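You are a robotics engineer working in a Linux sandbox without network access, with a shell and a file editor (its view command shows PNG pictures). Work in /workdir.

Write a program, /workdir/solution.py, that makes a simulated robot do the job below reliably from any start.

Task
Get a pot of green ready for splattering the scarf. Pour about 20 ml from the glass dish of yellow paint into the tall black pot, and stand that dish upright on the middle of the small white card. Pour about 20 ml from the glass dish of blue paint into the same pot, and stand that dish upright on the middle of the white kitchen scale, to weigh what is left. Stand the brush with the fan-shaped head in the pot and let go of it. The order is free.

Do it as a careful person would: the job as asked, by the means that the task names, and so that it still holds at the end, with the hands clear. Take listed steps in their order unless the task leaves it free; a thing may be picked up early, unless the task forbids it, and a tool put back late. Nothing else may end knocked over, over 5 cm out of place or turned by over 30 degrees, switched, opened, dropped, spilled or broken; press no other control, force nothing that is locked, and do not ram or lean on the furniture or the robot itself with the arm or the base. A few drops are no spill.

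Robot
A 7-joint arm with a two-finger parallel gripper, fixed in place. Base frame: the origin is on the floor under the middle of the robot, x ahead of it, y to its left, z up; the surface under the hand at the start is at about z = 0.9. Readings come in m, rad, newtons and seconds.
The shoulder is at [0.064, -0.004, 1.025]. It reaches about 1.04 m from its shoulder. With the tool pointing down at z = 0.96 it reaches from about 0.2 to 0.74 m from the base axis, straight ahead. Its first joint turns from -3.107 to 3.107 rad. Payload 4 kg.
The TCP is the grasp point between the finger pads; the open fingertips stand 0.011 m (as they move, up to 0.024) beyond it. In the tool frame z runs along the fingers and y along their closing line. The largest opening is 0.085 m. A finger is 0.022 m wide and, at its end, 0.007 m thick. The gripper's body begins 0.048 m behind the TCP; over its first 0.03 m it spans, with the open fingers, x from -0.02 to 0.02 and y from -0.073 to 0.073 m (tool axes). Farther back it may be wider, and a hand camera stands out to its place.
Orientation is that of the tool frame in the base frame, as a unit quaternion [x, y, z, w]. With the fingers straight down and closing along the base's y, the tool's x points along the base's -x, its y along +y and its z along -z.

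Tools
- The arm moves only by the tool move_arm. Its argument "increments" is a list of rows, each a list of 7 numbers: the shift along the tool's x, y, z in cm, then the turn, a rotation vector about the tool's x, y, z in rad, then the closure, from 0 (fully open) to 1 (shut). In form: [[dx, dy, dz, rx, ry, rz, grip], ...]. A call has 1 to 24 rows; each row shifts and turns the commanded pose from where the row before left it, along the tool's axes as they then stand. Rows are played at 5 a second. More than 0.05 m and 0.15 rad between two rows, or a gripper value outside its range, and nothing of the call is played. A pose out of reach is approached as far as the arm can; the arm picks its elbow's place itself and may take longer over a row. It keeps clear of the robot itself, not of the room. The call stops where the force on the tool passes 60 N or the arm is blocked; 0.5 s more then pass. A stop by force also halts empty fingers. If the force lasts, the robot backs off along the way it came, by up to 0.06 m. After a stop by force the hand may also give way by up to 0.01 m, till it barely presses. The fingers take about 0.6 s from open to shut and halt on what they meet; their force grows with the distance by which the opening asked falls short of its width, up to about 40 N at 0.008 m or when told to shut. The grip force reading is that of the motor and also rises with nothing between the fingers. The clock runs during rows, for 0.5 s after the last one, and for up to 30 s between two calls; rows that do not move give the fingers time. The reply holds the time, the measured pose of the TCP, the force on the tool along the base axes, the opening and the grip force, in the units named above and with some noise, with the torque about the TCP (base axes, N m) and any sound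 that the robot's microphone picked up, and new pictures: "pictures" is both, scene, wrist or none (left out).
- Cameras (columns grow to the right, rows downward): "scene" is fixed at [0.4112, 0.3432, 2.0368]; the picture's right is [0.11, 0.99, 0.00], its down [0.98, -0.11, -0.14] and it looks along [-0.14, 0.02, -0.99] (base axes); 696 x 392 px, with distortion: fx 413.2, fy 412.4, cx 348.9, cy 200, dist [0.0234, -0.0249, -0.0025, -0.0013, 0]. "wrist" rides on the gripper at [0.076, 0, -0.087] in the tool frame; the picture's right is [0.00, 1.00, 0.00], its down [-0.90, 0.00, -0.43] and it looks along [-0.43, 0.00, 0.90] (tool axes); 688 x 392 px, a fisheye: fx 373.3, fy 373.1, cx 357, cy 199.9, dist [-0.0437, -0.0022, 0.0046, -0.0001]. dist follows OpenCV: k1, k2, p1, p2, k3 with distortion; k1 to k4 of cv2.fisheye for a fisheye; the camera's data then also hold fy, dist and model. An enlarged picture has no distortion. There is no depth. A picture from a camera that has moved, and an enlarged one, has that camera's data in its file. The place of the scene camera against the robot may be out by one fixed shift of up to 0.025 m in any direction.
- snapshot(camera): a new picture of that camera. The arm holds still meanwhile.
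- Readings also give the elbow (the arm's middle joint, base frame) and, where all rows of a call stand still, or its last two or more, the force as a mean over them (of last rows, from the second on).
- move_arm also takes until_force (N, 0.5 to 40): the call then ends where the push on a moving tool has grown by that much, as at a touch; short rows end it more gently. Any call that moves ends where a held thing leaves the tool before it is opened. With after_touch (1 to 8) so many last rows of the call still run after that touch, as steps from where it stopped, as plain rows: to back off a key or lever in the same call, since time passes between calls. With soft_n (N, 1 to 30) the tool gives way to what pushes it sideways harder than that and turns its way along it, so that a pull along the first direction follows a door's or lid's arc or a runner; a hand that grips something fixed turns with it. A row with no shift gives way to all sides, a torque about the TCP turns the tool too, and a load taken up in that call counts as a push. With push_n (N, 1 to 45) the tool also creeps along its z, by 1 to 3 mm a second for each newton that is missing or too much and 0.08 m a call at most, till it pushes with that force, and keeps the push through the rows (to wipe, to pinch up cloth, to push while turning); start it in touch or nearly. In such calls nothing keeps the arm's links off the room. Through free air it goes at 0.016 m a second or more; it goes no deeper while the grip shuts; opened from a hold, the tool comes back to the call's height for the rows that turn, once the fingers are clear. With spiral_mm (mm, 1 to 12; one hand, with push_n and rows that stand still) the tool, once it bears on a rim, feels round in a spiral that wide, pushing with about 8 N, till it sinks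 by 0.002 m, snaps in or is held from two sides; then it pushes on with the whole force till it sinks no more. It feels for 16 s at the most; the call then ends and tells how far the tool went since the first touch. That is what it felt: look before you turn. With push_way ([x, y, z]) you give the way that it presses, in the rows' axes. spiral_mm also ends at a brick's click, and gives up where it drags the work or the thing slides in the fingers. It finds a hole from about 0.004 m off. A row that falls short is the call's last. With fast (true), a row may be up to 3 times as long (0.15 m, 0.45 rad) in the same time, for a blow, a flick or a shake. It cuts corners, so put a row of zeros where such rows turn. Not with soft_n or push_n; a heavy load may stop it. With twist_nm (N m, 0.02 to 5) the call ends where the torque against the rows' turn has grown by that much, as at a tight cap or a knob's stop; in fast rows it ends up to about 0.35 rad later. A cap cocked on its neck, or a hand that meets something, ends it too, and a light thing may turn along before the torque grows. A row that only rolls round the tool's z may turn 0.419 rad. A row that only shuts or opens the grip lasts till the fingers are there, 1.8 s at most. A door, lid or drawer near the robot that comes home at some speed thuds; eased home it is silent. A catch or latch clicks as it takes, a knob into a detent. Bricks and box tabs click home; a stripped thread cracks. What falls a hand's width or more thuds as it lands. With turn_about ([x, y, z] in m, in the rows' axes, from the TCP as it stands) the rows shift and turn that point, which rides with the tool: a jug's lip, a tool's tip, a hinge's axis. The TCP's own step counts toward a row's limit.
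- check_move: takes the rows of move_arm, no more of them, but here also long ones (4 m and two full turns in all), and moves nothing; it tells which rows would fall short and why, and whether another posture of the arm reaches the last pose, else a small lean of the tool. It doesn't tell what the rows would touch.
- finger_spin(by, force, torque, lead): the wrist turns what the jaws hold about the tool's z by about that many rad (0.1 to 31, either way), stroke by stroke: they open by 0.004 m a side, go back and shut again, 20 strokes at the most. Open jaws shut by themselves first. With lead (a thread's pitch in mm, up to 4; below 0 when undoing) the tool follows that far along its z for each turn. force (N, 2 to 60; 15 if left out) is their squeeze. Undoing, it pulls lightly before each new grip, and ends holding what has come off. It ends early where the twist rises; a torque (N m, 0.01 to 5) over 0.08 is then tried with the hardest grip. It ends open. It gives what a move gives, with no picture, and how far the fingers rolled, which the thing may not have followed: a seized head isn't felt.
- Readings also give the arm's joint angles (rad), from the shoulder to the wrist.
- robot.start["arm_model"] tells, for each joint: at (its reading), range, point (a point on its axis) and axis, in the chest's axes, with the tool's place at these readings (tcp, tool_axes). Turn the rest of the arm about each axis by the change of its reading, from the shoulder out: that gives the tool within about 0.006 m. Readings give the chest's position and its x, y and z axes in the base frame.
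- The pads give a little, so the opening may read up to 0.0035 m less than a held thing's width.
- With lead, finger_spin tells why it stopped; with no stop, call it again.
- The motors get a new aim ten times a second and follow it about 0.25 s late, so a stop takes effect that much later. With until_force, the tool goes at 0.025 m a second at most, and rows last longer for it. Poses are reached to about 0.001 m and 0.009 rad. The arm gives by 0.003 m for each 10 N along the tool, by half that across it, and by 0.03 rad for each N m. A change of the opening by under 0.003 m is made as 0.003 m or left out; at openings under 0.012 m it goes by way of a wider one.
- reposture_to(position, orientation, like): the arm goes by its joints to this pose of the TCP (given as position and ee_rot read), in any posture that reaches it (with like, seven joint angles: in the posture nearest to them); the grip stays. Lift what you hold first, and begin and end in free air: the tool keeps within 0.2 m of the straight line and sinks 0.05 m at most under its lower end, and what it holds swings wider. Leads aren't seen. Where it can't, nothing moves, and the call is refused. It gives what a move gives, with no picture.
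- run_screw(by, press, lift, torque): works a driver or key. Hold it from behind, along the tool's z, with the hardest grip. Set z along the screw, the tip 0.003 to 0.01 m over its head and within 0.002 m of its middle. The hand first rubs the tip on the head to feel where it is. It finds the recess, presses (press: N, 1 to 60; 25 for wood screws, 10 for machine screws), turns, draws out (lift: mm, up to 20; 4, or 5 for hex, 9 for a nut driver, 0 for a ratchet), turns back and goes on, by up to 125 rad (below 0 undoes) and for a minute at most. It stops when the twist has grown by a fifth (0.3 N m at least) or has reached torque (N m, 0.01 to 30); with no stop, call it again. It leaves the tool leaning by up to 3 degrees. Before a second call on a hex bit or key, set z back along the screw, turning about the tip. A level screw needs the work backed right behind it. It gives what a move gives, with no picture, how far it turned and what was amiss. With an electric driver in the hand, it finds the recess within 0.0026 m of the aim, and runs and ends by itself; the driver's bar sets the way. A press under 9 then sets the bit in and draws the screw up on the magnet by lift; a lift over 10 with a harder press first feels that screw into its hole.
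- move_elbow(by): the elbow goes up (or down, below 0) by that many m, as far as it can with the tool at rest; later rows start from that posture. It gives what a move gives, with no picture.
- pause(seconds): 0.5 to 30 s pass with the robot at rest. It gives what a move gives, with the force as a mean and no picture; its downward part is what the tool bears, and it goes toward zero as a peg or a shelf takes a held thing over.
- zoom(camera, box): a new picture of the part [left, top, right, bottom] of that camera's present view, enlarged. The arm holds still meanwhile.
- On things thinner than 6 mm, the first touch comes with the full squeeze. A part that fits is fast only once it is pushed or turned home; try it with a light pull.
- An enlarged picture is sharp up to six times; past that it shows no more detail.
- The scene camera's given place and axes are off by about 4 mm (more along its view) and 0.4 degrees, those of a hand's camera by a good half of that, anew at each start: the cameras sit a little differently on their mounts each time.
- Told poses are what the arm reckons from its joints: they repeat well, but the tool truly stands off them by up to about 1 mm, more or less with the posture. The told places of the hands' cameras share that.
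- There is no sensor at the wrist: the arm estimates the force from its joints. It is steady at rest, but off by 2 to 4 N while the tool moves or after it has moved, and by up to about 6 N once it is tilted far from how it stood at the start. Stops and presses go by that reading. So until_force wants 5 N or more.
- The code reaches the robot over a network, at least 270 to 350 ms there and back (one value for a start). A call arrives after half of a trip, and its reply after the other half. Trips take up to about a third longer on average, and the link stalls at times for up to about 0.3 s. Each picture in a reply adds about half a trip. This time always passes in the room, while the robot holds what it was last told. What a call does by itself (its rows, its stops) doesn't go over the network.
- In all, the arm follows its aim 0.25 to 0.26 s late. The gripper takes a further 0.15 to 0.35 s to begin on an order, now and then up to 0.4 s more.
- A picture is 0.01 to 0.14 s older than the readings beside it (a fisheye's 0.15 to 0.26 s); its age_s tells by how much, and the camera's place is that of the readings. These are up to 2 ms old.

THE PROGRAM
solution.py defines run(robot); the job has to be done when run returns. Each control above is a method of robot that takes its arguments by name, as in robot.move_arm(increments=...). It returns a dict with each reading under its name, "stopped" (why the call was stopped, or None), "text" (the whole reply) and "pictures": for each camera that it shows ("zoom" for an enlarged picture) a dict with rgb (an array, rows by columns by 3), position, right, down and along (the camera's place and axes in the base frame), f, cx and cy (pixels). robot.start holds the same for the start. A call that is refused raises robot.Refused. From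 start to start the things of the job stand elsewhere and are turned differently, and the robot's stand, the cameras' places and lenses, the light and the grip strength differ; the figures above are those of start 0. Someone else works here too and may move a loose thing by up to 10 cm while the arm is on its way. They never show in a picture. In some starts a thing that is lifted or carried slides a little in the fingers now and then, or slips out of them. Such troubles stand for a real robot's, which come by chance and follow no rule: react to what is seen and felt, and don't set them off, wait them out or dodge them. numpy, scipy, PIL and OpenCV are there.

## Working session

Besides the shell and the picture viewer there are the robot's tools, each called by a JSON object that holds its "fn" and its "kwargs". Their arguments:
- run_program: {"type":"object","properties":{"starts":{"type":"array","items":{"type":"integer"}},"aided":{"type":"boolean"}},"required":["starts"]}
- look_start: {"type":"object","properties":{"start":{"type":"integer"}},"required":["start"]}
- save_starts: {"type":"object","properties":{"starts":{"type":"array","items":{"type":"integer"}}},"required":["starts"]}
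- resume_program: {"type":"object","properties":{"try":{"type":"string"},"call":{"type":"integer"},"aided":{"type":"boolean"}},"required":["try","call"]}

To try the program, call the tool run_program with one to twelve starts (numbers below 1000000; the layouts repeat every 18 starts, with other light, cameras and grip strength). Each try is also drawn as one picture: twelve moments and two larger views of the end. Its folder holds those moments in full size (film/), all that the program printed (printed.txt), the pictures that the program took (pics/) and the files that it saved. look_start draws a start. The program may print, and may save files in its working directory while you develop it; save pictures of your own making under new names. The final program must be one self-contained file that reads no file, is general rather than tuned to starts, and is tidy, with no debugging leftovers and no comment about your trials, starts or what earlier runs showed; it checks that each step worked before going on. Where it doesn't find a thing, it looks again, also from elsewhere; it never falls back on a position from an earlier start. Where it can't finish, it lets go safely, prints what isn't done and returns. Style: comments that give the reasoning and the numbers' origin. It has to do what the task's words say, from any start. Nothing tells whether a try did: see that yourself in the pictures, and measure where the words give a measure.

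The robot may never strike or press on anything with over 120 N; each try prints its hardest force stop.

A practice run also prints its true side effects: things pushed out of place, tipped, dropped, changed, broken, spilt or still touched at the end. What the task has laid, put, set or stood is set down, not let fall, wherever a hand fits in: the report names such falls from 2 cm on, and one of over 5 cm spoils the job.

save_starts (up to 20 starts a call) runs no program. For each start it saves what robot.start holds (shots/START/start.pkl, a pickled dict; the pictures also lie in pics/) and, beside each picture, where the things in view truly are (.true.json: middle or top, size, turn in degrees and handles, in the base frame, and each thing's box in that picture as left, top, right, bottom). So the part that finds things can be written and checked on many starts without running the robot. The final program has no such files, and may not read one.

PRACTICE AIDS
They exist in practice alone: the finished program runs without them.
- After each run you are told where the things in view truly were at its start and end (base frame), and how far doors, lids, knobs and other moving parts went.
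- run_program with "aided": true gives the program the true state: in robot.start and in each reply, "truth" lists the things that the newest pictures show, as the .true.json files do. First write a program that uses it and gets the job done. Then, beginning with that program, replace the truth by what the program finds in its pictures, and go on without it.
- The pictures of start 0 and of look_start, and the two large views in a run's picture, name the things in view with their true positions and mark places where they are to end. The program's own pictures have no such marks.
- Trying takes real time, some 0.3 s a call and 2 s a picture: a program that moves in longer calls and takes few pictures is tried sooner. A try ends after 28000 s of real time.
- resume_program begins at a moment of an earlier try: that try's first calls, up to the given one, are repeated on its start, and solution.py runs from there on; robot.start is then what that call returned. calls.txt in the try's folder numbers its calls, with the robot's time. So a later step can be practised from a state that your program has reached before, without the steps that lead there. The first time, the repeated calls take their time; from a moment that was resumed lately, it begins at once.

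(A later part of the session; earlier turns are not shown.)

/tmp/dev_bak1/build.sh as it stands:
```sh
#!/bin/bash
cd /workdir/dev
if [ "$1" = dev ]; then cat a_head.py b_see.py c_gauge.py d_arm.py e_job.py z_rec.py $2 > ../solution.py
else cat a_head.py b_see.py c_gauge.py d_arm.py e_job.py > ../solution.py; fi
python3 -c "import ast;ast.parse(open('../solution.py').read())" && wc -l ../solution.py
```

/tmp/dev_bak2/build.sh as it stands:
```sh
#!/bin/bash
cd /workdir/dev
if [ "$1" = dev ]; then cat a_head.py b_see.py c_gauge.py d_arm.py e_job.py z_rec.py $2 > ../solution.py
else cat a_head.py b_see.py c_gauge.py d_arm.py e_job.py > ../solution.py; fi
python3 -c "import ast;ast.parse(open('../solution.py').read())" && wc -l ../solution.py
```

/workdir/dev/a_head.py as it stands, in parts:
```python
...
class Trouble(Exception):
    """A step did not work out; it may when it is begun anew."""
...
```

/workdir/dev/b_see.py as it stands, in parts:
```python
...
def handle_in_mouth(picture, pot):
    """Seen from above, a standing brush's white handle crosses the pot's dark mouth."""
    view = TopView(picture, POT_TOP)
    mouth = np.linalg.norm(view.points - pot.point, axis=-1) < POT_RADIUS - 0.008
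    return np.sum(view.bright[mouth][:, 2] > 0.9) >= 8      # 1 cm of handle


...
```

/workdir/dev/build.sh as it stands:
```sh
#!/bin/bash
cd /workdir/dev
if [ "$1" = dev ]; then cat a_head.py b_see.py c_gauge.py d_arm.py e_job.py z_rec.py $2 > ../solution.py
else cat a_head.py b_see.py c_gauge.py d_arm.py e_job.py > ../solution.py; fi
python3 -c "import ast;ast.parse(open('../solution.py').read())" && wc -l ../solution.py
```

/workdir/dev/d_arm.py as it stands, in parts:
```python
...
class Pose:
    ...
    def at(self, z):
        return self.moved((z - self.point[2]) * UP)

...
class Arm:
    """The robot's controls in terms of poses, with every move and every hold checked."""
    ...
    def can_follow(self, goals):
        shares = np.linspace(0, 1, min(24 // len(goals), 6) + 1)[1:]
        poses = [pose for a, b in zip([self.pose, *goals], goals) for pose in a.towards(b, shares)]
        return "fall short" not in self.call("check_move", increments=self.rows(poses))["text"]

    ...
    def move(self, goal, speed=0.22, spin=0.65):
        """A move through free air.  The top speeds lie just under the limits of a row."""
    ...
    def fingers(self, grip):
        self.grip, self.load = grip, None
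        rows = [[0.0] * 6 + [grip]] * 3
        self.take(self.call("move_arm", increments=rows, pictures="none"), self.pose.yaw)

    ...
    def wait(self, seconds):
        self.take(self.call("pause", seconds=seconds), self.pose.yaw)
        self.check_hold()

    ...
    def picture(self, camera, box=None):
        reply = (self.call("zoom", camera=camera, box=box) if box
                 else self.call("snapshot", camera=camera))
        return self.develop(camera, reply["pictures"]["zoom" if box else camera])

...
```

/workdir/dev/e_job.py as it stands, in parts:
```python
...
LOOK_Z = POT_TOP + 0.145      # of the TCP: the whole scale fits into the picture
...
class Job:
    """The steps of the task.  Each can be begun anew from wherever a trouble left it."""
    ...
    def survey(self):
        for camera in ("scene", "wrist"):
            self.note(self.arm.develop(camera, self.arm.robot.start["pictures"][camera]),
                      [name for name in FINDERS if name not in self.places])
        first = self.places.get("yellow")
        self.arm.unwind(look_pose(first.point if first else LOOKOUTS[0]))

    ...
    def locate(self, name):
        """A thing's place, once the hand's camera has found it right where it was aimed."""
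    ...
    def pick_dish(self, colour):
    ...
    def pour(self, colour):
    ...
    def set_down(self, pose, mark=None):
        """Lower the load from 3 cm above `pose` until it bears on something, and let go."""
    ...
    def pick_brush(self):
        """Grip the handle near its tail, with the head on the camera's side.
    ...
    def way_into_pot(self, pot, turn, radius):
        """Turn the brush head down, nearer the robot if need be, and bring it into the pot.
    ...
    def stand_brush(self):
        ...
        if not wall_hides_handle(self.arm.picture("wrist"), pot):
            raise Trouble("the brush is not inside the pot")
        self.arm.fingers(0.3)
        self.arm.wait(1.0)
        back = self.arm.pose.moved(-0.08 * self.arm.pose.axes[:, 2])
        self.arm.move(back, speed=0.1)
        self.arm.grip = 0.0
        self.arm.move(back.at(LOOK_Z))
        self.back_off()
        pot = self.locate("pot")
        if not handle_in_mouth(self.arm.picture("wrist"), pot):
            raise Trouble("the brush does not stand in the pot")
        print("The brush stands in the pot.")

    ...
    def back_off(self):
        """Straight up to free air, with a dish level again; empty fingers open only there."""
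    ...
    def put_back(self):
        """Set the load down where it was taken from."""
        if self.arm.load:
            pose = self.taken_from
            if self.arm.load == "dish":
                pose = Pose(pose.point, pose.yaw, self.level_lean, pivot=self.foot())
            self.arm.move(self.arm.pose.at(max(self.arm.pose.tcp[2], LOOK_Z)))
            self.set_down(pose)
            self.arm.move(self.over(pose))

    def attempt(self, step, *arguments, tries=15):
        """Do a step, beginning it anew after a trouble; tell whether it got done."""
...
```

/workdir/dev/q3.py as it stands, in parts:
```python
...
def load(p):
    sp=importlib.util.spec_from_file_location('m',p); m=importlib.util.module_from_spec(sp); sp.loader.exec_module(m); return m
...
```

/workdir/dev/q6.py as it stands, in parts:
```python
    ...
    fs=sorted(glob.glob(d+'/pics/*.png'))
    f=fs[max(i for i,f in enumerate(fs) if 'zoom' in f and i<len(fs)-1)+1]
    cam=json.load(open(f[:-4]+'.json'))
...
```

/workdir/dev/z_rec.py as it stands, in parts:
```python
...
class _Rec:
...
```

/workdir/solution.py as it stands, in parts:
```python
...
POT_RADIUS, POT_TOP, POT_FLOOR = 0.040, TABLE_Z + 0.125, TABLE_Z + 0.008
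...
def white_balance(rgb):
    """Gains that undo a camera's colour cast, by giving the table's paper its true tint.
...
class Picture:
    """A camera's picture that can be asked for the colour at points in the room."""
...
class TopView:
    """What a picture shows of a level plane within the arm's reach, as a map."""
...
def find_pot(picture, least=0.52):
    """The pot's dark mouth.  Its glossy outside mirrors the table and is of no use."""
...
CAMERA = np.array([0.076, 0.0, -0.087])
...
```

View /workdir/runs/047_start518/film.png

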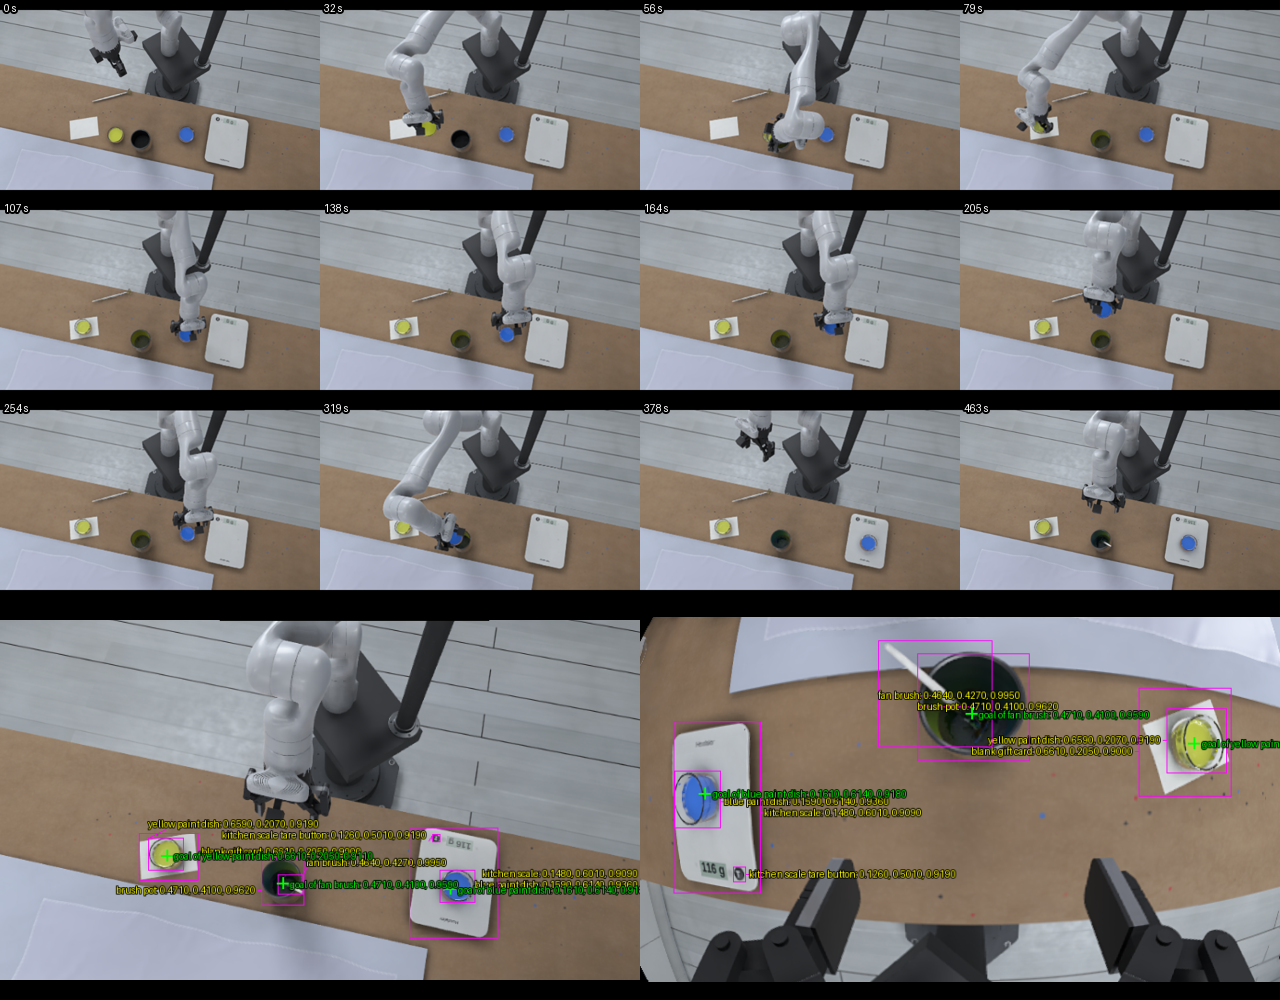

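```bash
cd /workdir/dev; python3 - <<'E'
def sub(f,a,b):
    s=open(f).read(); assert s.count(a)==1,(f,a,s.count(a)); open(f,'w').write(s.replace(a,b))
sub('e_job.py','''            self.arm.move(self.arm.pose.at(max(self.arm.pose.tcp[2], LOOK_Z)))
            self.set_down(pose)
''','''            self.back_off()
            self.set_down(pose)
''')
sub('q6.py','''    f=fs[max(i for i,f in enumerate(fs) if 'zoom' in f and i<len(fs)-1)+1]''','''    f=fs[max(i for i,f in enumerate(fs) if 'zoom' in f and json.load(open(f[:-4]+'.json'))['f']<1200)+1]''')
E
cat > z_x11.py <<'E'

def _b(robot):
    job = Job(robot); job.survey(); arm = job.arm
    n = [0]; cg = job.check_grip
    def check(colour):
        n[0] += 1
        if n[0] == 2: job.slid = True
        cg(colour)
    job.check_grip = check
    def step():
        if n[0] >= 2 and not arm.load: return
        if not arm.load: job.pick_dish("blue")
        job.pour("blue")
    job.attempt(step, tries=4)
    def step2():
        if not arm.load: job.pick_brush()
        pot = job.locate("pot")
        ways = (job.way_into_pot(pot, turn, radius) for radius in (0.46, 0.38)
                for turn in np.radians([-120, 120, -90, 90, -150, 150]))
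        way = next((way for way in ways if arm.can_follow(way)), None)
        for p in way[:4]: arm.move(p)
        job.put_back()
    job.attempt(step2, tries=3)
def run(robot):
    r = _Rec(robot)
    try: _b(r)
    finally: pickle.dump(r.log, open('log.pkl', 'wb'))
E
./build.sh dev z_x11.py; for f in ../runs/047_start512/pics/*zoom.json; do python3 -c "import json,sys;print(json.load(open('$f'))['f'],end=' ')"; done
```

```text
1296 ../solution.py
770.3 770.3 770.3 770.3 770.3 770.3 770.3 770.3 770.3 770.3 770.3 770.3 1367.6 1367.6 1367.6 1367.6 1367.6 
```

{"fn": "run_program", "kwargs": {"starts": [338,340,337,339,336,330], "aided": true}}

```text
start 338: the program ran to its end; ended at 192 s after 82 calls; force stops 0; side effects: none; picture: runs/048_start338/film.png
truly, at the start (base frame, m): yellow paint dish middle [0.554, 0.316, 0.918], turned 179.0 degrees; brush pot middle [0.471, 0.41, 0.962], turned -14.0 degrees; blank gift card middle [0.661, 0.205, 0.9], turned 157.0 degrees; blue paint dish middle [0.288, 0.483, 0.918], turned 53.0 degrees; kitchen scale pan top [0.161, 0.614, 0.918], turned -45.0 degrees; fan brush middle [0.478, 0.141, 0.904], turned 163.0 degrees; kitchen scale tare button middle [0.126, 0.501, 0.919], slid to -0.0 (shut 0.0, open 0.002)
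truly, at the end (base frame, m): yellow paint dish middle [0.554, 0.316, 0.918], turned 179.0 degrees; brush pot middle [0.471, 0.41, 0.962], turned -14.0 degrees; blank gift card middle [0.661, 0.205, 0.9], turned 157.0 degrees; blue paint dish middle [0.284, 0.479, 0.918], turned 50.0 degrees; kitchen scale pan top [0.161, 0.614, 0.918], turned -45.0 degrees; fan brush middle [0.515, 0.13, 0.904], turned 163.0 degrees
truly, parts that move: kitchen scale tare button slides from 0 (shut) to 2 (open) mm: -0 at the start, -0 to -0 on the way, -0 at the end
  gauge t=24 pick_dish blue rim [ 2.5 -0.  -7.1] lean 19.8 depth 12.3 slid False seat [-118.4  108.3]
  gauge t=32 check_grip blue rim [ 2.  -0.  -4.9] lean 19.8 depth 12.3 slid False seat [-117.8  108.6]
  gauge t=41 check_grip blue rim [ 8.7 -0.  -9.2] lean 20.2 depth 9.7 slid True seat [-118.9  101.1]
Trouble: the blue dish had slid in the fingers.
Trouble: brush seems to have been moved.

start 340: the program ran to its end; ended at 150 s after 64 calls; force stops 0; side effects: none; picture: runs/048_start340/film.png
truly, at the start (base frame, m): yellow paint dish middle [0.543, 0.308, 0.918], turned 15.0 degrees; brush pot middle [0.421, 0.445, 0.962], turned -53.0 degrees; blank gift card middle [0.586, 0.09, 0.9], turned -2.0 degrees; blue paint dish middle [0.346, 0.54, 0.918], turned 148.0 degrees; kitchen scale pan top [0.161, 0.614, 0.918], turned -45.0 degrees; fan brush middle [0.295, 0.369, 0.904], turned -61.0 degrees; kitchen scale tare button middle [0.127, 0.501, 0.919], slid to -0.0 (shut 0.0, open 0.002); kitchen scale middle [0.148, 0.601, 0.909], turned -45.0 degrees
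truly, at the end (base frame, m): yellow paint dish middle [0.543, 0.308, 0.918], turned 15.0 degrees; brush pot middle [0.421, 0.445, 0.962], turned -53.0 degrees; blank gift card middle [0.586, 0.09, 0.9], turned -2.0 degrees; blue paint dish middle [0.348, 0.539, 0.918], turned 143.0 degrees; kitchen scale pan top [0.161, 0.614, 0.918], turned -45.0 degrees; fan brush middle [0.298, 0.359, 0.904], turned -61.0 degrees; kitchen scale middle [0.148, 0.601, 0.909], turned -45.0 degrees
truly, parts that move: kitchen scale tare button slides from 0 (shut) to 2 (open) mm: -0 at the start, -0 to -0 on the way, -0 at the end
  gauge t=25 pick_dish blue rim [ 0.5  0.  -3.7] lean 19.9 depth 12.0 slid False seat [-116.4  112. ]
  gauge t=33 check_grip blue rim [ 0.6  0.  -3.9] lean 19.9 depth 11.8 slid False seat [-115.9  113.5]
  gauge t=43 check_grip blue rim [ 0.2 -0.  -4.1] lean 19.9 depth 12.3 slid True seat [-115.6  113.8]
Trouble: the blue dish had slid in the fingers.

start 337: the program ran to its end; ended at 157 s after 67 calls; force stops 0; side effects: none; picture: runs/048_start337/film.png
truly, at the start (base frame, m): yellow paint dish middle [0.542, 0.364, 0.918], turned -128.0 degrees; brush pot middle [0.427, 0.44, 0.962], turned -119.0 degrees; blank gift card middle [0.749, 0.091, 0.9], turned 32.0 degrees; blue paint dish middle [0.354, 0.528, 0.918], turned 116.0 degrees; kitchen scale pan top [0.161, 0.614, 0.918], turned -45.0 degrees; fan brush middle [0.364, 0.257, 0.904], turned 167.0 degrees; kitchen scale tare button middle [0.127, 0.501, 0.919], slid to -0.0 (shut 0.0, open 0.002); kitchen scale middle [0.148, 0.601, 0.909], turned -45.0 degrees
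truly, at the end (base frame, m): yellow paint dish middle [0.542, 0.364, 0.918], turned -128.0 degrees; brush pot middle [0.427, 0.44, 0.962], turned -119.0 degrees; blank gift card middle [0.749, 0.091, 0.9], turned 32.0 degrees; blue paint dish middle [0.356, 0.528, 0.918], turned 113.0 degrees; kitchen scale pan top [0.161, 0.614, 0.918], turned -45.0 degrees; fan brush middle [0.364, 0.256, 0.904], turned 167.0 degrees; kitchen scale tare button middle [0.127, 0.501, 0.919], slid to -0.0 (shut 0.0, open 0.002)
truly, parts that move: kitchen scale tare button slides from 0 (shut) to 2 (open) mm: -0 at the start, -0 to -0 on the way, -0 at the end
  gauge t=23 pick_dish blue rim [ 1.3  0.  -2.8] lean 20.0 depth 12.2 slid False seat [-116.4  113.1]
  gauge t=30 check_grip blue rim [ 1.6  0.  -4.2] lean 20.0 depth 12.1 slid False seat [-116.  114.]
  gauge t=39 check_grip blue rim [-0.7  0.  -5. ] lean 19.5 depth 12.5 slid True seat [-115.8  114.3]
Trouble: the blue dish had slid in the fingers.

start 339: the program ran to its end; ended at 194 s after 91 calls; force stops 0; side effects: none; picture: runs/048_start339/film.png
truly, at the start (base frame, m): yellow paint dish middle [0.559, 0.228, 0.918], turned -56.0 degrees; brush pot middle [0.484, 0.343, 0.962], turned -67.0 degrees; blank gift card middle [0.656, 0.143, 0.9], turned -61.0 degrees; blue paint dish middle [0.307, 0.473, 0.918], turned -173.0 degrees; kitchen scale pan top [0.196, 0.578, 0.918], turned -45.0 degrees; fan brush middle [0.379, 0.267, 0.904], turned -21.0 degrees
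truly, at the end (base frame, m): yellow paint dish middle [0.559, 0.228, 0.918], turned -56.0 degrees; brush pot middle [0.484, 0.343, 0.962], turned -67.0 degrees; blank gift card middle [0.656, 0.143, 0.9], turned -61.0 degrees; blue paint dish middle [0.31, 0.468, 0.918], turned 167.0 degrees; kitchen scale pan top [0.196, 0.578, 0.918], turned -45.0 degrees; fan brush middle [0.329, 0.31, 0.904], turned -21.0 degrees; kitchen scale middle [0.184, 0.566, 0.909], turned -45.0 degrees
truly, parts that move: kitchen scale tare button slides from 0 (shut) to 2 (open) mm: -0 at the start, -0 to -0 on the way, -0 at the end
  gauge t=27 pick_dish blue rim [  5.8   0.  -11.3] lean 20.2 depth 12.2 slid False seat [-120.1  103.3]
Trouble: the dish has slipped out of the fingers.
  gauge t=53 pick_dish blue rim [ 5.9  0.  -9.5] lean 20.1 depth 11.2 slid False seat [-118.8  104.4]
  gauge t=60 check_grip blue rim [ 3.6  0.  -3.3] lean 20.1 depth 11.2 slid False seat [-118.4  105. ]
  gauge t=71 check_grip blue rim [ 3.2  0.  -3.9] lean 19.9 depth 11.2 slid True seat [-118.7  105. ]
Trouble: the blue dish had slid in the fingers.
Trouble: brush seems to have been moved.

start 336: the program ran to its end; ended at 166 s after 66 calls; force stops 0; side effects: none; picture: runs/048_start336/film.png
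truly, at the start (base frame, m): yellow paint dish middle [0.621, -0.104, 0.918], turned -4.0 degrees; brush pot middle [0.549, -0.01, 0.962], turned -86.0 degrees; blank gift card middle [0.586, -0.432, 0.9], turned -19.0 degrees; blue paint dish middle [0.56, 0.133, 0.918], turned -174.0 degrees; kitchen scale pan top [0.548, 0.32, 0.918], turned -90.0 degrees; fan brush middle [0.463, -0.154, 0.904], turned 158.0 degrees
truly, at the end (base frame, m): yellow paint dish middle [0.621, -0.104, 0.918], turned -4.0 degrees; brush pot middle [0.549, -0.01, 0.962], turned -86.0 degrees; blank gift card middle [0.586, -0.432, 0.9], turned -19.0 degrees; blue paint dish middle [0.559, 0.133, 0.918], turned -173.0 degrees; kitchen scale pan top [0.548, 0.32, 0.918], turned -90.0 degrees; fan brush middle [0.462, -0.156, 0.904], turned 158.0 degrees
truly, parts that move: kitchen scale tare button slides from 0 (shut) to 2 (open) mm: -0 at the start, -0 to -0 on the way, -0 at the end
  gauge t=27 pick_dish blue rim [ 3.1 -0.  -7. ] lean 20.3 depth 12.1 slid False seat [-117.3  107.8]
  gauge t=34 check_grip blue rim [ 2.3 -0.  -4.1] lean 20.3 depth 11.6 slid False seat [-117.3  108.4]
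  gauge t=44 check_grip blue rim [ 2.8 -0.  -4. ] lean 20.1 depth 12.5 slid True seat [-117.3  108.9]
Trouble: the blue dish had slid in the fingers.

start 330: the program ran to its end; ended at 150 s after 63 calls; force stops 0; side effects: none; picture: runs/048_start330/film.png
truly, at the start (base frame, m): yellow paint dish middle [0.451, -0.135, 0.918], turned -173.0 degrees; brush pot middle [0.449, 0.061, 0.962], turned 100.0 degrees; blank gift card middle [0.483, -0.428, 0.9], turned 72.0 degrees; blue paint dish middle [0.485, 0.212, 0.918], turned -44.0 degrees; kitchen scale pan top [0.448, 0.37, 0.918], turned -90.0 degrees; fan brush middle [0.336, -0.076, 0.904], turned 94.0 degrees; kitchen scale tare button middle [0.344, 0.315, 0.919], slid to -0.0 (shut 0.0, open 0.002); kitchen scale middle [0.43, 0.37, 0.909], turned -90.0 degrees
truly, at the end (base frame, m): yellow paint dish middle [0.451, -0.135, 0.918], turned -173.0 degrees; brush pot middle [0.449, 0.061, 0.962], turned 100.0 degrees; blank gift card middle [0.483, -0.428, 0.9], turned 72.0 degrees; blue paint dish middle [0.486, 0.211, 0.918], turned -50.0 degrees; kitchen scale pan top [0.448, 0.37, 0.918], turned -90.0 degrees; fan brush middle [0.336, -0.07, 0.904], turned 94.0 degrees
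truly, parts that move: kitchen scale tare button slides from 0 (shut) to 2 (open) mm: -0 at the start, -0 to -0 on the way, -0 at the end
  gauge t=26 pick_dish blue rim [-0.5  0.  -3.2] lean 20.1 depth 12.2 slid False seat [-116.8  113.2]
  gauge t=34 check_grip blue rim [ 0.6  0.  -5.9] lean 20.1 depth 12.2 slid False seat [-116.4  114.1]
  gauge t=43 check_grip blue rim [-0.5  0.  -6.4] lean 19.9 depth 12.1 slid True seat [-116.5  113.9]
Trouble: the blue dish had slid in the fingers.
```

```bash
cd /workdir; dev/build.sh; awk 'length>100' solution.py; sed -n '/# The brush$/,$p' solution.py; sed -n 742,815p solution.py
```

```text
1233 ../solution.py
    # The brush

    def head(self):
        """A held brush's head in the tool frame."""
        return TIPS + (BRUSH_LENGTH - self.from_tail) * tool_axes(0.0, self.level_lean)[0]

    def droop(self):
        """By how much a held brush has turned in the fingers, head down."""
        pitch = handle_pitch(self.arm.picture("wrist", HANDLE_BOX), self.from_tail)
        return pitch - self.pitch_error - self.level_lean

    def pick_brush(self):
        """Grip the handle near its tail, with the head on the camera's side.

        Then the fingers stay outside the pot, and leaning back turns the head down.
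        """
        def grasp(brush, yaw, lean, from_tail):
            spot = brush.point + (from_tail - BRUSH_LENGTH / 2) * heading(brush.yaw)
            return Pose(at_height(spot, TABLE_Z), yaw + wrap(brush.yaw - yaw), lean, pivot=TIPS)

        def lookout(pose):
            return Pose(at_height(brush.point, CARRY_Z + 0.01), pose.yaw, np.radians(12))

        brush = self.locate("brush")
        turn = wrap(brush.yaw - outward(brush.point))
        turns = [turn] if abs(turn) < 2.6 else [turn, turn - np.sign(turn) * 2 * np.pi]
        pose = self.roomiest([grasp(brush, outward(brush.point) + turn, lean, from_tail)
                              for turn in turns for from_tail in (0.035, 0.022, 0.048)
                              for lean in np.radians([12, 0, -12])],
                             0.034, lambda pose: [lookout(pose), self.over(pose), pose])
        self.from_tail = BRUSH_LENGTH / 2 - apart(pose.point, brush.point)
        self.arm.move(lookout(pose))
        brush = self.confirm("brush")
        pose = grasp(brush, pose.yaw, pose.lean, self.from_tail)
        self.arm.grip = BRUSH_GRIP
        self.arm.move(self.over(pose))
        self.arm.move(pose.at(TABLE_Z + 0.018), speed=0.15)
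        if not tail_in_place(self.arm.picture("wrist"), brush):
            self.doubt("brush")
        # The handle is only 7 mm thick, so the table is felt for; beyond its edge there is none.
        touched = self.arm.feel(pose.at(TABLE_Z - 0.008))
        self.arm.move(self.arm.pose.moved(0.002 * UP) if touched else pose.at(TABLE_Z + 0.003))
        self.taken_from = self.arm.pose
        self.arm.grasp("brush")
        # The brush still lies level, which tells the camera's error on its mount.
        self.level_lean, self.pitch_error = self.arm.pose.lean, 0.0
        self.pitch_error = self.droop()
        self.arm.move(self.over(pose), speed=LIFT_SPEED)

    def way_into_pot(self, pot, turn, radius):
        """Turn the brush head down, nearer the robot if need be, and bring it into the pot.

        It ends 12 degrees off upright with its head off the middle, which is
        near to how it will lean on the rim, so that it hardly moves when let go.
        The head enters on that side too, which leaves it 4 cm to swing in.
        """
        yaw, flat = outward(pot.point) + turn, self.level_lean
        turning = SHOULDER + min(radius, apart(pot.point, SHOULDER)) * heading(outward(pot.point))
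        heads = [at_height(turning, POT_TOP + 0.035)] + [
            at_height(pot.point, z) + ahead * heading(yaw) for z, ahead in (
                (POT_TOP + 0.025, 0.009), (POT_FLOOR + 0.05, 0.009), (POT_FLOOR - 0.015, 0.021))]
        return [Pose(heads[0], yaw, flat, pivot=self.head())] + [
            Pose(head, yaw, flat - np.radians(78), pivot=self.head()) for head in heads]

    def stand_brush(self):
        if not self.arm.load:
            self.pick_brush()
        pot = self.locate("pot")
        droop = self.droop()
        if abs(droop) > np.radians(5):        # less may be the reading's own error
            self.level_lean += droop
        ways = (self.way_into_pot(pot, turn, radius) for radius in (0.46, 0.38)
                for turn in np.radians([-120, 120, -90, 90, -150, 150]))
        way = next((way for way in ways if self.arm.can_follow(way)), None)
        if way is None:
            raise Trouble("the pot is out of reach for the brush")
        flat, upright, above, inside, bottom = way
        self.arm.move(flat)
        self.arm.move(upright)
        # It may turn on the way, or be turned by the rim.  The pale room is a poor ground
        # to read that against, so the hand goes back to where it looks down.
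        for pose, speed in ((above, 0.22), (inside, 0.08)):
            self.arm.move(pose, speed=speed)
            if self.droop() > np.radians(10):
                self.doubt("the held brush")
        self.arm.feel(bottom, speed=0.02)
        if self.arm.pose.where(self.head())[2] > POT_FLOOR + 0.03:     # it may slide in the grip
            raise Trouble("the brush does not come down on the pot's floor")
        if not wall_hides_handle(self.arm.picture("wrist"), pot):
            raise Trouble("the brush is not inside the pot")
        self.arm.fingers(0.3)
        self.arm.wait(1.0)
        back = self.arm.pose.moved(-0.08 * self.arm.pose.axes[:, 2])
        self.arm.move(back, speed=0.1)
        self.arm.grip = 0.0
        self.arm.move(back.at(LOOK_Z))
        self.back_off()
        pot = self.locate("pot")
        if not handle_in_mouth(self.arm.picture("wrist"), pot):
            raise Trouble("the brush does not stand in the pot")
        print("The brush stands in the pot.")

    # Getting out of trouble

    def back_off(self):
        """Straight up to free air, with a dish level again; empty fingers open only there."""
        pose, load = self.arm.pose, self.arm.load
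        lowest = pose.where(self.head())[2] if load == "brush" else pose.tcp[2] - 0.03
        rise = max(CARRY_Z - 0.03 - lowest, 0.0)
        lean = self.level_lean if load == "dish" else pose.lean
        free = Pose(pose.tcp + rise * UP, pose.yaw, lean)
        if not self.arm.can_follow([free]):       # then slant towards the middle of the reach
            away = 0.04 * np.sign(0.45 - apart(pose.tcp, SHOULDER)) * heading(outward(pose.tcp))
            self.arm.move(pose.moved(away + 0.04 * UP), speed=LIFT_SPEED)
            free = free.moved(away)
        self.arm.move(free, speed=0.12)
        if not load and self.arm.grip:
            self.arm.fingers(0.0)
        # A hand that lies on its back can be brought upright only near the robot.
        if self.arm.pose.lean < -np.radians(30):
            pose = self.arm.pose
            inward = SHOULDER + min(apart(pose.tcp, SHOULDER), 0.42) * heading(outward(pose.tcp))
            for lean in (pose.lean, 0.0):
                self.arm.move(Pose(at_height(inward, max(pose.tcp[2], LOOK_Z)), pose.yaw, lean))

    def put_back(self):
        """Set the load down where it was taken from."""
        if self.arm.load:
            pose = self.taken_from
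            if self.arm.load == "dish":
                pose = Pose(pose.point, pose.yaw, self.level_lean, pivot=self.foot())
            self.back_off()
            self.set_down(pose)
            self.arm.move(self.over(pose))

    def attempt(self, step, *arguments, tries=15):
        """Do a step, beginning it anew after a trouble; tell whether it got done."""
        for count in range(tries):
            try:
                if count:
                    self.back_off()
                if count == 9:        # a trouble that lasts may come from the grip
                    self.put_back()
                step(*arguments)
                return True
            except Trouble as trouble:
                print(f"Trouble: {trouble}.")
                if isinstance(trouble, Lost):
                    break
        return False


def run(robot):
    job = Job(robot)
    job.survey()
    # The brush comes last, as it would stand in the way of pouring.
    steps = (
        ("pouring the yellow and standing its dish on the card", job.use_dish, "yellow", "card"),
        ("pouring the blue and standing its dish on the scale", job.use_dish, "blue", "scale"),
        ("standing the brush in the pot", job.stand_brush))
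    for what, step, *arguments in steps:
        if job.arm.load or not job.attempt(step, *arguments):     # each step needs an empty hand
            print(f"Not done: {what}.")
            job.attempt(job.back_off, tries=2)
            job.attempt(job.put_back, tries=3)
LEAN = np.radians(20)         # makes the hand's camera look nearly straight down
CARRY_Z = POT_TOP + 0.065     # of the TCP: a held dish passes 3.5 cm over the pot
LOOK_Z = POT_TOP + 0.145      # of the TCP: the whole scale fits into the picture
LIFT_SPEED = 0.06             # m/s: things are taken up gently, as the dishes are full
BRUSH_GRIP = 0.6              # 34 mm open: the tips hardly sink as they shut from there
CAMERA = np.array([0.076, 0.0, -0.087])
DISH_BOX = [220, 112, 500, 392]     # where a dish between the fingers shows in the picture
HANDLE_BOX = [297, 0, 417, 160]     # and where a held brush's handle does
RIM_OVER_TCP = 0.006          # held any deeper, a dish makes the fingers curl round it
SEAT_NOISE = (0.006, 0.002)   # the most that seat_of() changes for a dish that hasn't slid
DOSE = 20e-6 / (np.pi * BORE_RADIUS ** 2)     # 20 ml, as a drop of the level: 7 mm
LOOKOUTS = [at_height(SHOULDER + radius * heading(np.radians(azimuth)), TABLE_Z)
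            for radius in (0.55, 0.35, 0.72) for azimuth in (0, 45, 90, -45)]

# What the dishes are stood on: its size, and how far its middle lies from its outline's.
MARKS = {"card": (CARD_SIZE, 0.0), "scale": (SCALE_SIZE, PAN_SHIFT)}

# Seen from above, as rounded boxes: half length, half width, radius, and the top's height.
OUTLINES = {"pot": (0, 0, POT_RADIUS, POT_TOP),
            "yellow": (0, 0, DISH_RADIUS, SCALE_TOP + DISH_HEIGHT),
            "blue": (0, 0, DISH_RADIUS, SCALE_TOP + DISH_HEIGHT),
            "scale": (SCALE_SIZE[0] / 2, SCALE_SIZE[1] / 2, 0, SCALE_TOP)}


def hand_balls(opening):
    """Balls that cover the hand: their x, y and z in the tool frame, and their radii."""
    half = opening / 2
    finger = [(0, half + 0.004, 0.008, 0.012), (0, half + 0.012, -0.018, 0.016),
              (0, 0.4 * half + 0.036, -0.052, 0.024)]
    body = [(0, 0, -0.100, 0.046), (0, 0, -0.150, 0.046), (-0.030, 0, -0.116, 0.036)]
    camera = [(0.085, 0, -0.100, 0.032), (0.050, 0, -0.110, 0.025)]
    return np.array(finger + [(x, -y, z, r) for x, y, z, r in finger] + body + camera)


def gap_beside(name, place, points):
    """How far points lie outside a thing's outline, seen from above."""
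    half_length, half_width, radius, _ = OUTLINES[name]
    along, across = np.abs(place.offsets(points))
    return np.maximum(np.hypot(np.maximum(along - half_length, 0),
                               np.maximum(across - half_width, 0)) - radius, 0)


def look_pose(aim, turn=0.0):
    """The camera sees `aim` 11 degrees ahead: midway between the fingers and the picture's top."""
    yaw = outward(aim) + turn
    eye = tool_axes(yaw, LEAN) @ CAMERA
    tcp = aim - eye - (LOOK_Z + eye[2] - aim[2]) * np.tan(np.radians(11)) * heading(yaw)
    radius = np.clip(apart(tcp, SHOULDER), 0.22, 0.65)      # the reach at this height
    return Pose(at_height(SHOULDER + radius * heading(outward(tcp)), LOOK_Z), yaw, LEAN)


class Job:
    """The steps of the task.  Each can be begun anew from wherever a trouble left it."""

    def __init__(self, robot):
        self.arm = Arm(robot)
        self.places = {}          # where each thing was last seen
        self.full = {}            # a dish's paint depth before any was poured
        self.tilts = {}           # how far a dish has been tilted over the pot
        self.dosed, self.doubted = set(), set()
        self.regrips = {"yellow": 0, "blue": 0}
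        self.taken_from = None    # the pose in which the present load was gripped
        self.level_lean = LEAN    # the lean at which it is level
        self.rim = None           # a held dish's rim in the tool frame,
        self.seat = None          # where it last sat in the hand,
        self.slid = False         # whether it has slid since it was gripped,
        self.eye_error = 0.0      # and by how much the camera sees it too high
        self.from_tail = None     # where a held brush is gripped,
        self.pitch_error = 0.0    # and by how much the camera misreads its pitch

    # Finding things

    def note(self, picture, names):
        """Things seen in passing.  Only a clear sight replaces an earlier one: the robot's
```

```bash
cd /workdir; cat > dev/q26.py <<'E'
import sys,glob,json,numpy as np
sys.dont_write_bytecode=True
exec(open('/workdir/solution.py').read())
from PIL import Image
def load(f,gains,load=None):
    d=json.load(open(f[:-4]+'.json')); d['rgb']=np.array(Image.open(f).convert('RGB'))
    y=np.array(d['right']); al=np.array(d['along']); dn=np.array(d['down'])
    x=-0.43*al-0.9*dn; x/=np.linalg.norm(x); z=np.cross(x,y); A=np.column_stack([x,y,z])
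    rd=dict(position=np.array(d['position'])-A@CAMERA,ee_rot=Rotation.from_matrix(A).as_quat(),elbow=[0,0,0],opening=0.085)
    return Picture(d,rd,True,gains,load)
for d in sorted(glob.glob('/workdir/runs/037_*')+glob.glob('/workdir/runs/047_*')+glob.glob('/workdir/runs/035_*')):
    fs=sorted(glob.glob(d+'/pics/*wrist.png'))
    up=[i for i,f in enumerate(fs) if json.load(open(f[:-4]+'.json'))['along'][2]>0]
    if not up or d.endswith('502'): continue
    g=white_balance(np.array(Image.open(fs[0]).convert('RGB')))
    out=[]
    for f,ld in ((fs[up[-1]-1],'brush'),(fs[-1],None)):
        p=load(f,g,ld); pot=find_pot(p)
        if pot is None: out.append('none'); continue
        view=TopView(p,POT_TOP); mouth=np.linalg.norm(view.points-pot.point,axis=-1)<POT_RADIUS-0.008
        if ld: mouth&=view.seen>0
        b=view.bright[mouth]
        out.append('n%3d blue>.9: %2d  min>.7: %2d  min>.9: %2d'%(mouth.sum(),(b[:,2]>0.9).sum(),(b.min(1)>0.7).sum(),(b.min(1)>0.9).sum()))
    print(d[-3:],'paint only:',out[0],'| with brush:',out[1])
E
python3 dev/q26.py
```

```text
500 paint only: n146 blue>.9:  0  min>.7:  0  min>.9:  0 | with brush: n516 blue>.9: 27  min>.7: 24  min>.9: 18
501 paint only: n144 blue>.9:  0  min>.7:  0  min>.9:  0 | with brush: n516 blue>.9: 25  min>.7: 23  min>.9: 18
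503 paint only: n147 blue>.9:  0  min>.7:  0  min>.9:  0 | with brush: n512 blue>.9: 23  min>.7: 22  min>.9: 18
504 paint only: n146 blue>.9:  0  min>.7:  0  min>.9:  0 | with brush: n516 blue>.9: 28  min>.7: 26  min>.9: 21
505 paint only: n150 blue>.9:  0  min>.7:  0  min>.9:  0 | with brush: n516 blue>.9: 29  min>.7: 28  min>.9: 24
506 paint only: n144 blue>.9:  5  min>.7:  4  min>.9:  1 | with brush: n510 blue>.9: 30  min>.7: 28  min>.9: 22
507 paint only: n148 blue>.9:  0  min>.7:  0  min>.9:  0 | with brush: n516 blue>.9: 27  min>.7: 27  min>.9: 23
508 paint only: n144 blue>.9:  0  min>.7:  0  min>.9:  0 | with brush: n510 blue>.9: 27  min>.7: 25  min>.9: 19
509 paint only: n149 blue>.9:  0  min>.7:  0  min>.9:  0 | with brush: n514 blue>.9: 28  min>.7: 27  min>.9: 23
510 paint only: n144 blue>.9:  0  min>.7:  0  min>.9:  0 | with brush: n514 blue>.9: 27  min>.7: 25  min>.9: 21
511 paint only: n147 blue>.9:  0  min>.7:  0  min>.9:  0 | with brush: n516 blue>.9: 25  min>.7: 25  min>.9: 21
512 paint only: n162 blue>.9:  0  min>.7:  0  min>.9:  0 | with brush: n516 blue>.9: 28  min>.7: 25  min>.9: 21
513 paint only: n145 blue>.9:  0  min>.7:  0  min>.9:  0 | with brush: n515 blue>.9: 28  min>.7: 25  min>.9: 20
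514 paint only: n150 blue>.9:  0  min>.7:  0  min>.9:  0 | with brush: n514 blue>.9: 27  min>.7: 26  min>.9: 20
515 paint only: n142 blue>.9:  0  min>.7:  0  min>.9:  0 | with brush: n516 blue>.9: 28  min>.7: 27  min>.9: 21
516 paint only: n147 blue>.9:  0  min>.7:  0  min>.9:  0 | with brush: n515 blue>.9: 27  min>.7: 25  min>.9: 22
517 paint only: n146 blue>.9:  0  min>.7:  0  min>.9:  0 | with brush: n515 blue>.9: 27  min>.7: 26  min>.9: 22
518 paint only: n152 blue>.9:  0  min>.7:  0  min>.9:  0 | with brush: n516 blue>.9: 24  min>.7: 23  min>.9: 17
519 paint only: n143 blue>.9:  0  min>.7:  0  min>.9:  0 | with brush: n514 blue>.9: 27  min>.7: 25  min>.9: 22
520 paint only: n144 blue>.9:  0  min>.7:  0  min>.9:  0 | with brush: n524 blue>.9: 28  min>.7: 25  min>.9: 22
521 paint only: n154 blue>.9:  0  min>.7:  0  min>.9:  0 | with brush: n514 blue>.9: 31  min>.7: 29  min>.9: 22
522 paint only: n151 blue>.9:  0  min>.7:  0  min>.9:  0 | with brush: n516 blue>.9: 27  min>.7: 26  min>.9: 22
523 paint only: n148 blue>.9:  0  min>.7:  0  min>.9:  0 | with brush: n514 blue>.9: 30  min>.7: 30  min>.9: 26
```

```bash
cd /workdir/dev; python3 - <<'E'
def sub(f,a,b):
    s=open(f).read(); assert s.count(a)==1,(f,a,s.count(a)); open(f,'w').write(s.replace(a,b))
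sub('b_see.py','''    return np.sum(view.bright[mouth][:, 2] > 0.9) >= 8      # 1 cm of handle''',
'''    return np.sum(view.bright[mouth].min(-1) > 0.7) >= 8    # 1 cm of handle''')
sub('e_job.py','''    def stand_brush(self):
        if not self.arm.load:
            self.pick_brush()
        pot = self.locate("pot")
        droop''','''    def put_brush_in(self):
        pot = self.locate("pot")
        droop''')
sub('e_job.py','''        self.back_off()
        pot = self.locate("pot")
        if not handle_in_mouth(self.arm.picture("wrist"), pot):
            raise Trouble("the brush does not stand in the pot")
        print("The brush stands in the pot.")
''','''        self.back_off()

    def brush_stands(self):
        pot = self.locate("pot")
        return handle_in_mouth(self.arm.picture("wrist"), pot)

    def stand_brush(self):
        # A brush that was lost on the way is looked for in the pot first.
        if not self.arm.load and not (self.level_lean_known and self.brush_stands()):
            self.pick_brush()
        if self.arm.load:
            self.put_brush_in()
            if not self.brush_stands():
                raise Trouble("the brush does not stand in the pot")
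        print("The brush stands in the pot.")
''')
sub('e_job.py','self.level_lean_known and','self.from_tail and')
E
cat > z_x12.py <<'E'

_feel = Arm.feel
_once = [0]
def _f(self, goal, speed=0.012):
    if speed == 0.02 and not _once[0]:
        _once[0] = 1
        self.fingers(0.4); self.wait(1.0); self.fingers(1.0)
        raise Trouble("test: let go early")
    return _feel(self, goal, speed)
Arm.feel = _f
def run(robot):
    r = _Rec(robot)
    try:
        job = Job(r); job.survey(); job.attempt(job.stand_brush, tries=5)
    finally: pickle.dump(r.log, open('log.pkl', 'wb'))
E
./build.sh dev z_x12.py
```

```text
1292 ../solution.py
```

{"fn": "run_program", "kwargs": {"starts": [342,344,348,352], "aided": true}}

```text
start 342: the program ran to its end; ended at 94 s after 40 calls; force stops 0; side effects: none; picture: runs/049_start342/film.png
truly, at the start (base frame, m): yellow paint dish middle [0.492, 0.355, 0.918], turned -130.0 degrees; brush pot middle [0.321, 0.43, 0.962], turned 74.0 degrees; blank gift card middle [0.552, 0.095, 0.9], turned -148.0 degrees; blue paint dish middle [0.266, 0.525, 0.918], turned 41.0 degrees; kitchen scale pan top [0.09, 0.614, 0.918], turned -45.0 degrees; fan brush middle [0.325, 0.243, 0.904], turned -59.0 degrees; kitchen scale tare button middle [0.056, 0.501, 0.919], slid to -0.0 (shut 0.0, open 0.002); kitchen scale middle [0.078, 0.601, 0.909], turned -45.0 degrees
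truly, at the end (base frame, m): yellow paint dish middle [0.492, 0.355, 0.918], turned -130.0 degrees; brush pot middle [0.321, 0.43, 0.962], turned 74.0 degrees; blank gift card middle [0.552, 0.095, 0.9], turned -148.0 degrees; blue paint dish middle [0.266, 0.525, 0.918], turned 41.0 degrees; kitchen scale pan top [0.09, 0.614, 0.918], turned -45.0 degrees; fan brush middle [0.312, 0.451, 0.998], turned -69.0 degrees; kitchen scale tare button middle [0.056, 0.501, 0.919], slid to -0.0 (shut 0.0, open 0.002); kitchen scale middle [0.078, 0.601, 0.909], turned -45.0 degrees
truly, parts that move: kitchen scale tare button slides from 0 (shut) to 2 (open) mm: -0 at the start, -0 to -0 on the way, -0 at the end
Trouble: test: let go early.
The brush stands in the pot.

start 344: the program ran to its end; ended at 95 s after 41 calls; force stops 0; side effects: none; picture: runs/049_start344/film.png
truly, at the start (base frame, m): yellow paint dish middle [0.472, 0.321, 0.918], turned -87.0 degrees; brush pot middle [0.365, 0.386, 0.962], turned 132.0 degrees; blank gift card middle [0.487, 0.067, 0.9], turned -63.0 degrees; blue paint dish middle [0.3, 0.503, 0.918], turned 158.0 degrees; kitchen scale pan top [0.126, 0.578, 0.918], turned -45.0 degrees; fan brush middle [0.299, 0.274, 0.904], turned -65.0 degrees; kitchen scale tare button middle [0.091, 0.466, 0.919], slid to -0.0 (shut 0.0, open 0.002); kitchen scale middle [0.113, 0.566, 0.909], turned -45.0 degrees
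truly, at the end (base frame, m): yellow paint dish middle [0.472, 0.321, 0.918], turned -87.0 degrees; brush pot middle [0.365, 0.386, 0.962], turned 132.0 degrees; blank gift card middle [0.487, 0.067, 0.9], turned -63.0 degrees; blue paint dish middle [0.3, 0.503, 0.918], turned 158.0 degrees; kitchen scale pan top [0.126, 0.578, 0.918], turned -45.0 degrees; fan brush middle [0.353, 0.407, 0.999], turned -68.0 degrees; kitchen scale tare button middle [0.091, 0.466, 0.919], slid to -0.0 (shut 0.0, open 0.002); kitchen scale middle [0.113, 0.566, 0.909], turned -45.0 degrees
truly, parts that move: kitchen scale tare button slides from 0 (shut) to 2 (open) mm: -0 at the start, -0 to -0 on the way, -0 at the end
Trouble: test: let go early.
The brush stands in the pot.

start 348: the program ran to its end; ended at 89 s after 38 calls; force stops 0; side effects: none; picture: runs/049_start348/film.png
truly, at the start (base frame, m): yellow paint dish middle [0.451, -0.135, 0.918], turned -173.0 degrees; brush pot middle [0.449, 0.061, 0.962], turned 100.0 degrees; blank gift card middle [0.483, -0.428, 0.9], turned 72.0 degrees; blue paint dish middle [0.485, 0.212, 0.918], turned -44.0 degrees; kitchen scale pan top [0.448, 0.37, 0.918], turned -90.0 degrees; fan brush middle [0.336, -0.076, 0.904], turned 94.0 degrees; kitchen scale tare button middle [0.344, 0.315, 0.919], slid to -0.0 (shut 0.0, open 0.002); kitchen scale middle [0.43, 0.37, 0.909], turned -90.0 degrees
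truly, at the end (base frame, m): yellow paint dish middle [0.451, -0.135, 0.918], turned -173.0 degrees; brush pot middle [0.449, 0.061, 0.962], turned 100.0 degrees; blank gift card middle [0.483, -0.428, 0.9], turned 72.0 degrees; blue paint dish middle [0.485, 0.212, 0.918], turned -44.0 degrees; kitchen scale pan top [0.448, 0.37, 0.918], turned -90.0 degrees; fan brush middle [0.458, 0.083, 0.999], turned -105.0 degrees; kitchen scale tare button middle [0.344, 0.315, 0.919], slid to -0.0 (shut 0.0, open 0.002); kitchen scale middle [0.43, 0.37, 0.909], turned -90.0 degrees
truly, parts that move: kitchen scale tare button slides from 0 (shut) to 2 (open) mm: -0 at the start, -0 to -0 on the way, -0 at the end
Trouble: test: let go early.
The brush stands in the pot.

start 352: the program ran to its end; ended at 93 s after 39 calls; force stops 0; side effects: none; picture: runs/049_start352/film.png
truly, at the start (base frame, m): yellow paint dish middle [0.472, 0.249, 0.918], turned -154.0 degrees; brush pot middle [0.361, 0.338, 0.962], turned 142.0 degrees; blank gift card middle [0.501, 0.103, 0.9], turned -151.0 degrees; blue paint dish middle [0.206, 0.429, 0.918], turned -122.0 degrees; kitchen scale pan top [0.091, 0.543, 0.918], turned -45.0 degrees; fan brush middle [0.313, 0.227, 0.904], turned -36.0 degrees
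truly, at the end (base frame, m): yellow paint dish middle [0.472, 0.249, 0.918], turned -154.0 degrees; brush pot middle [0.361, 0.338, 0.962], turned 142.0 degrees; blank gift card middle [0.501, 0.103, 0.9], turned -151.0 degrees; blue paint dish middle [0.206, 0.429, 0.918], turned -122.0 degrees; kitchen scale pan top [0.091, 0.543, 0.918], turned -45.0 degrees; fan brush middle [0.353, 0.359, 0.998], turned -72.0 degrees; kitchen scale tare button middle [0.056, 0.431, 0.919], slid to -0.0 (shut 0.0, open 0.002); kitchen scale middle [0.078, 0.53, 0.909], turned -45.0 degrees
truly, parts that move: kitchen scale tare button slides from 0 (shut) to 2 (open) mm: -0 at the start, -0 to -0 on the way, -0 at the end
Trouble: test: let go early.
The brush stands in the pot.
```

```bash
cd /workdir; dev/build.sh; awk 'length>100' solution.py; grep -n -i "truth\|pickle\|open(\|debug\|trial" solution.py; md5sum solution.py; cp solution.py dev/final_v5.py
```

```text
1241 ../solution.py
0c00a92633c8adc9917cd8a689a93e43  solution.py
```

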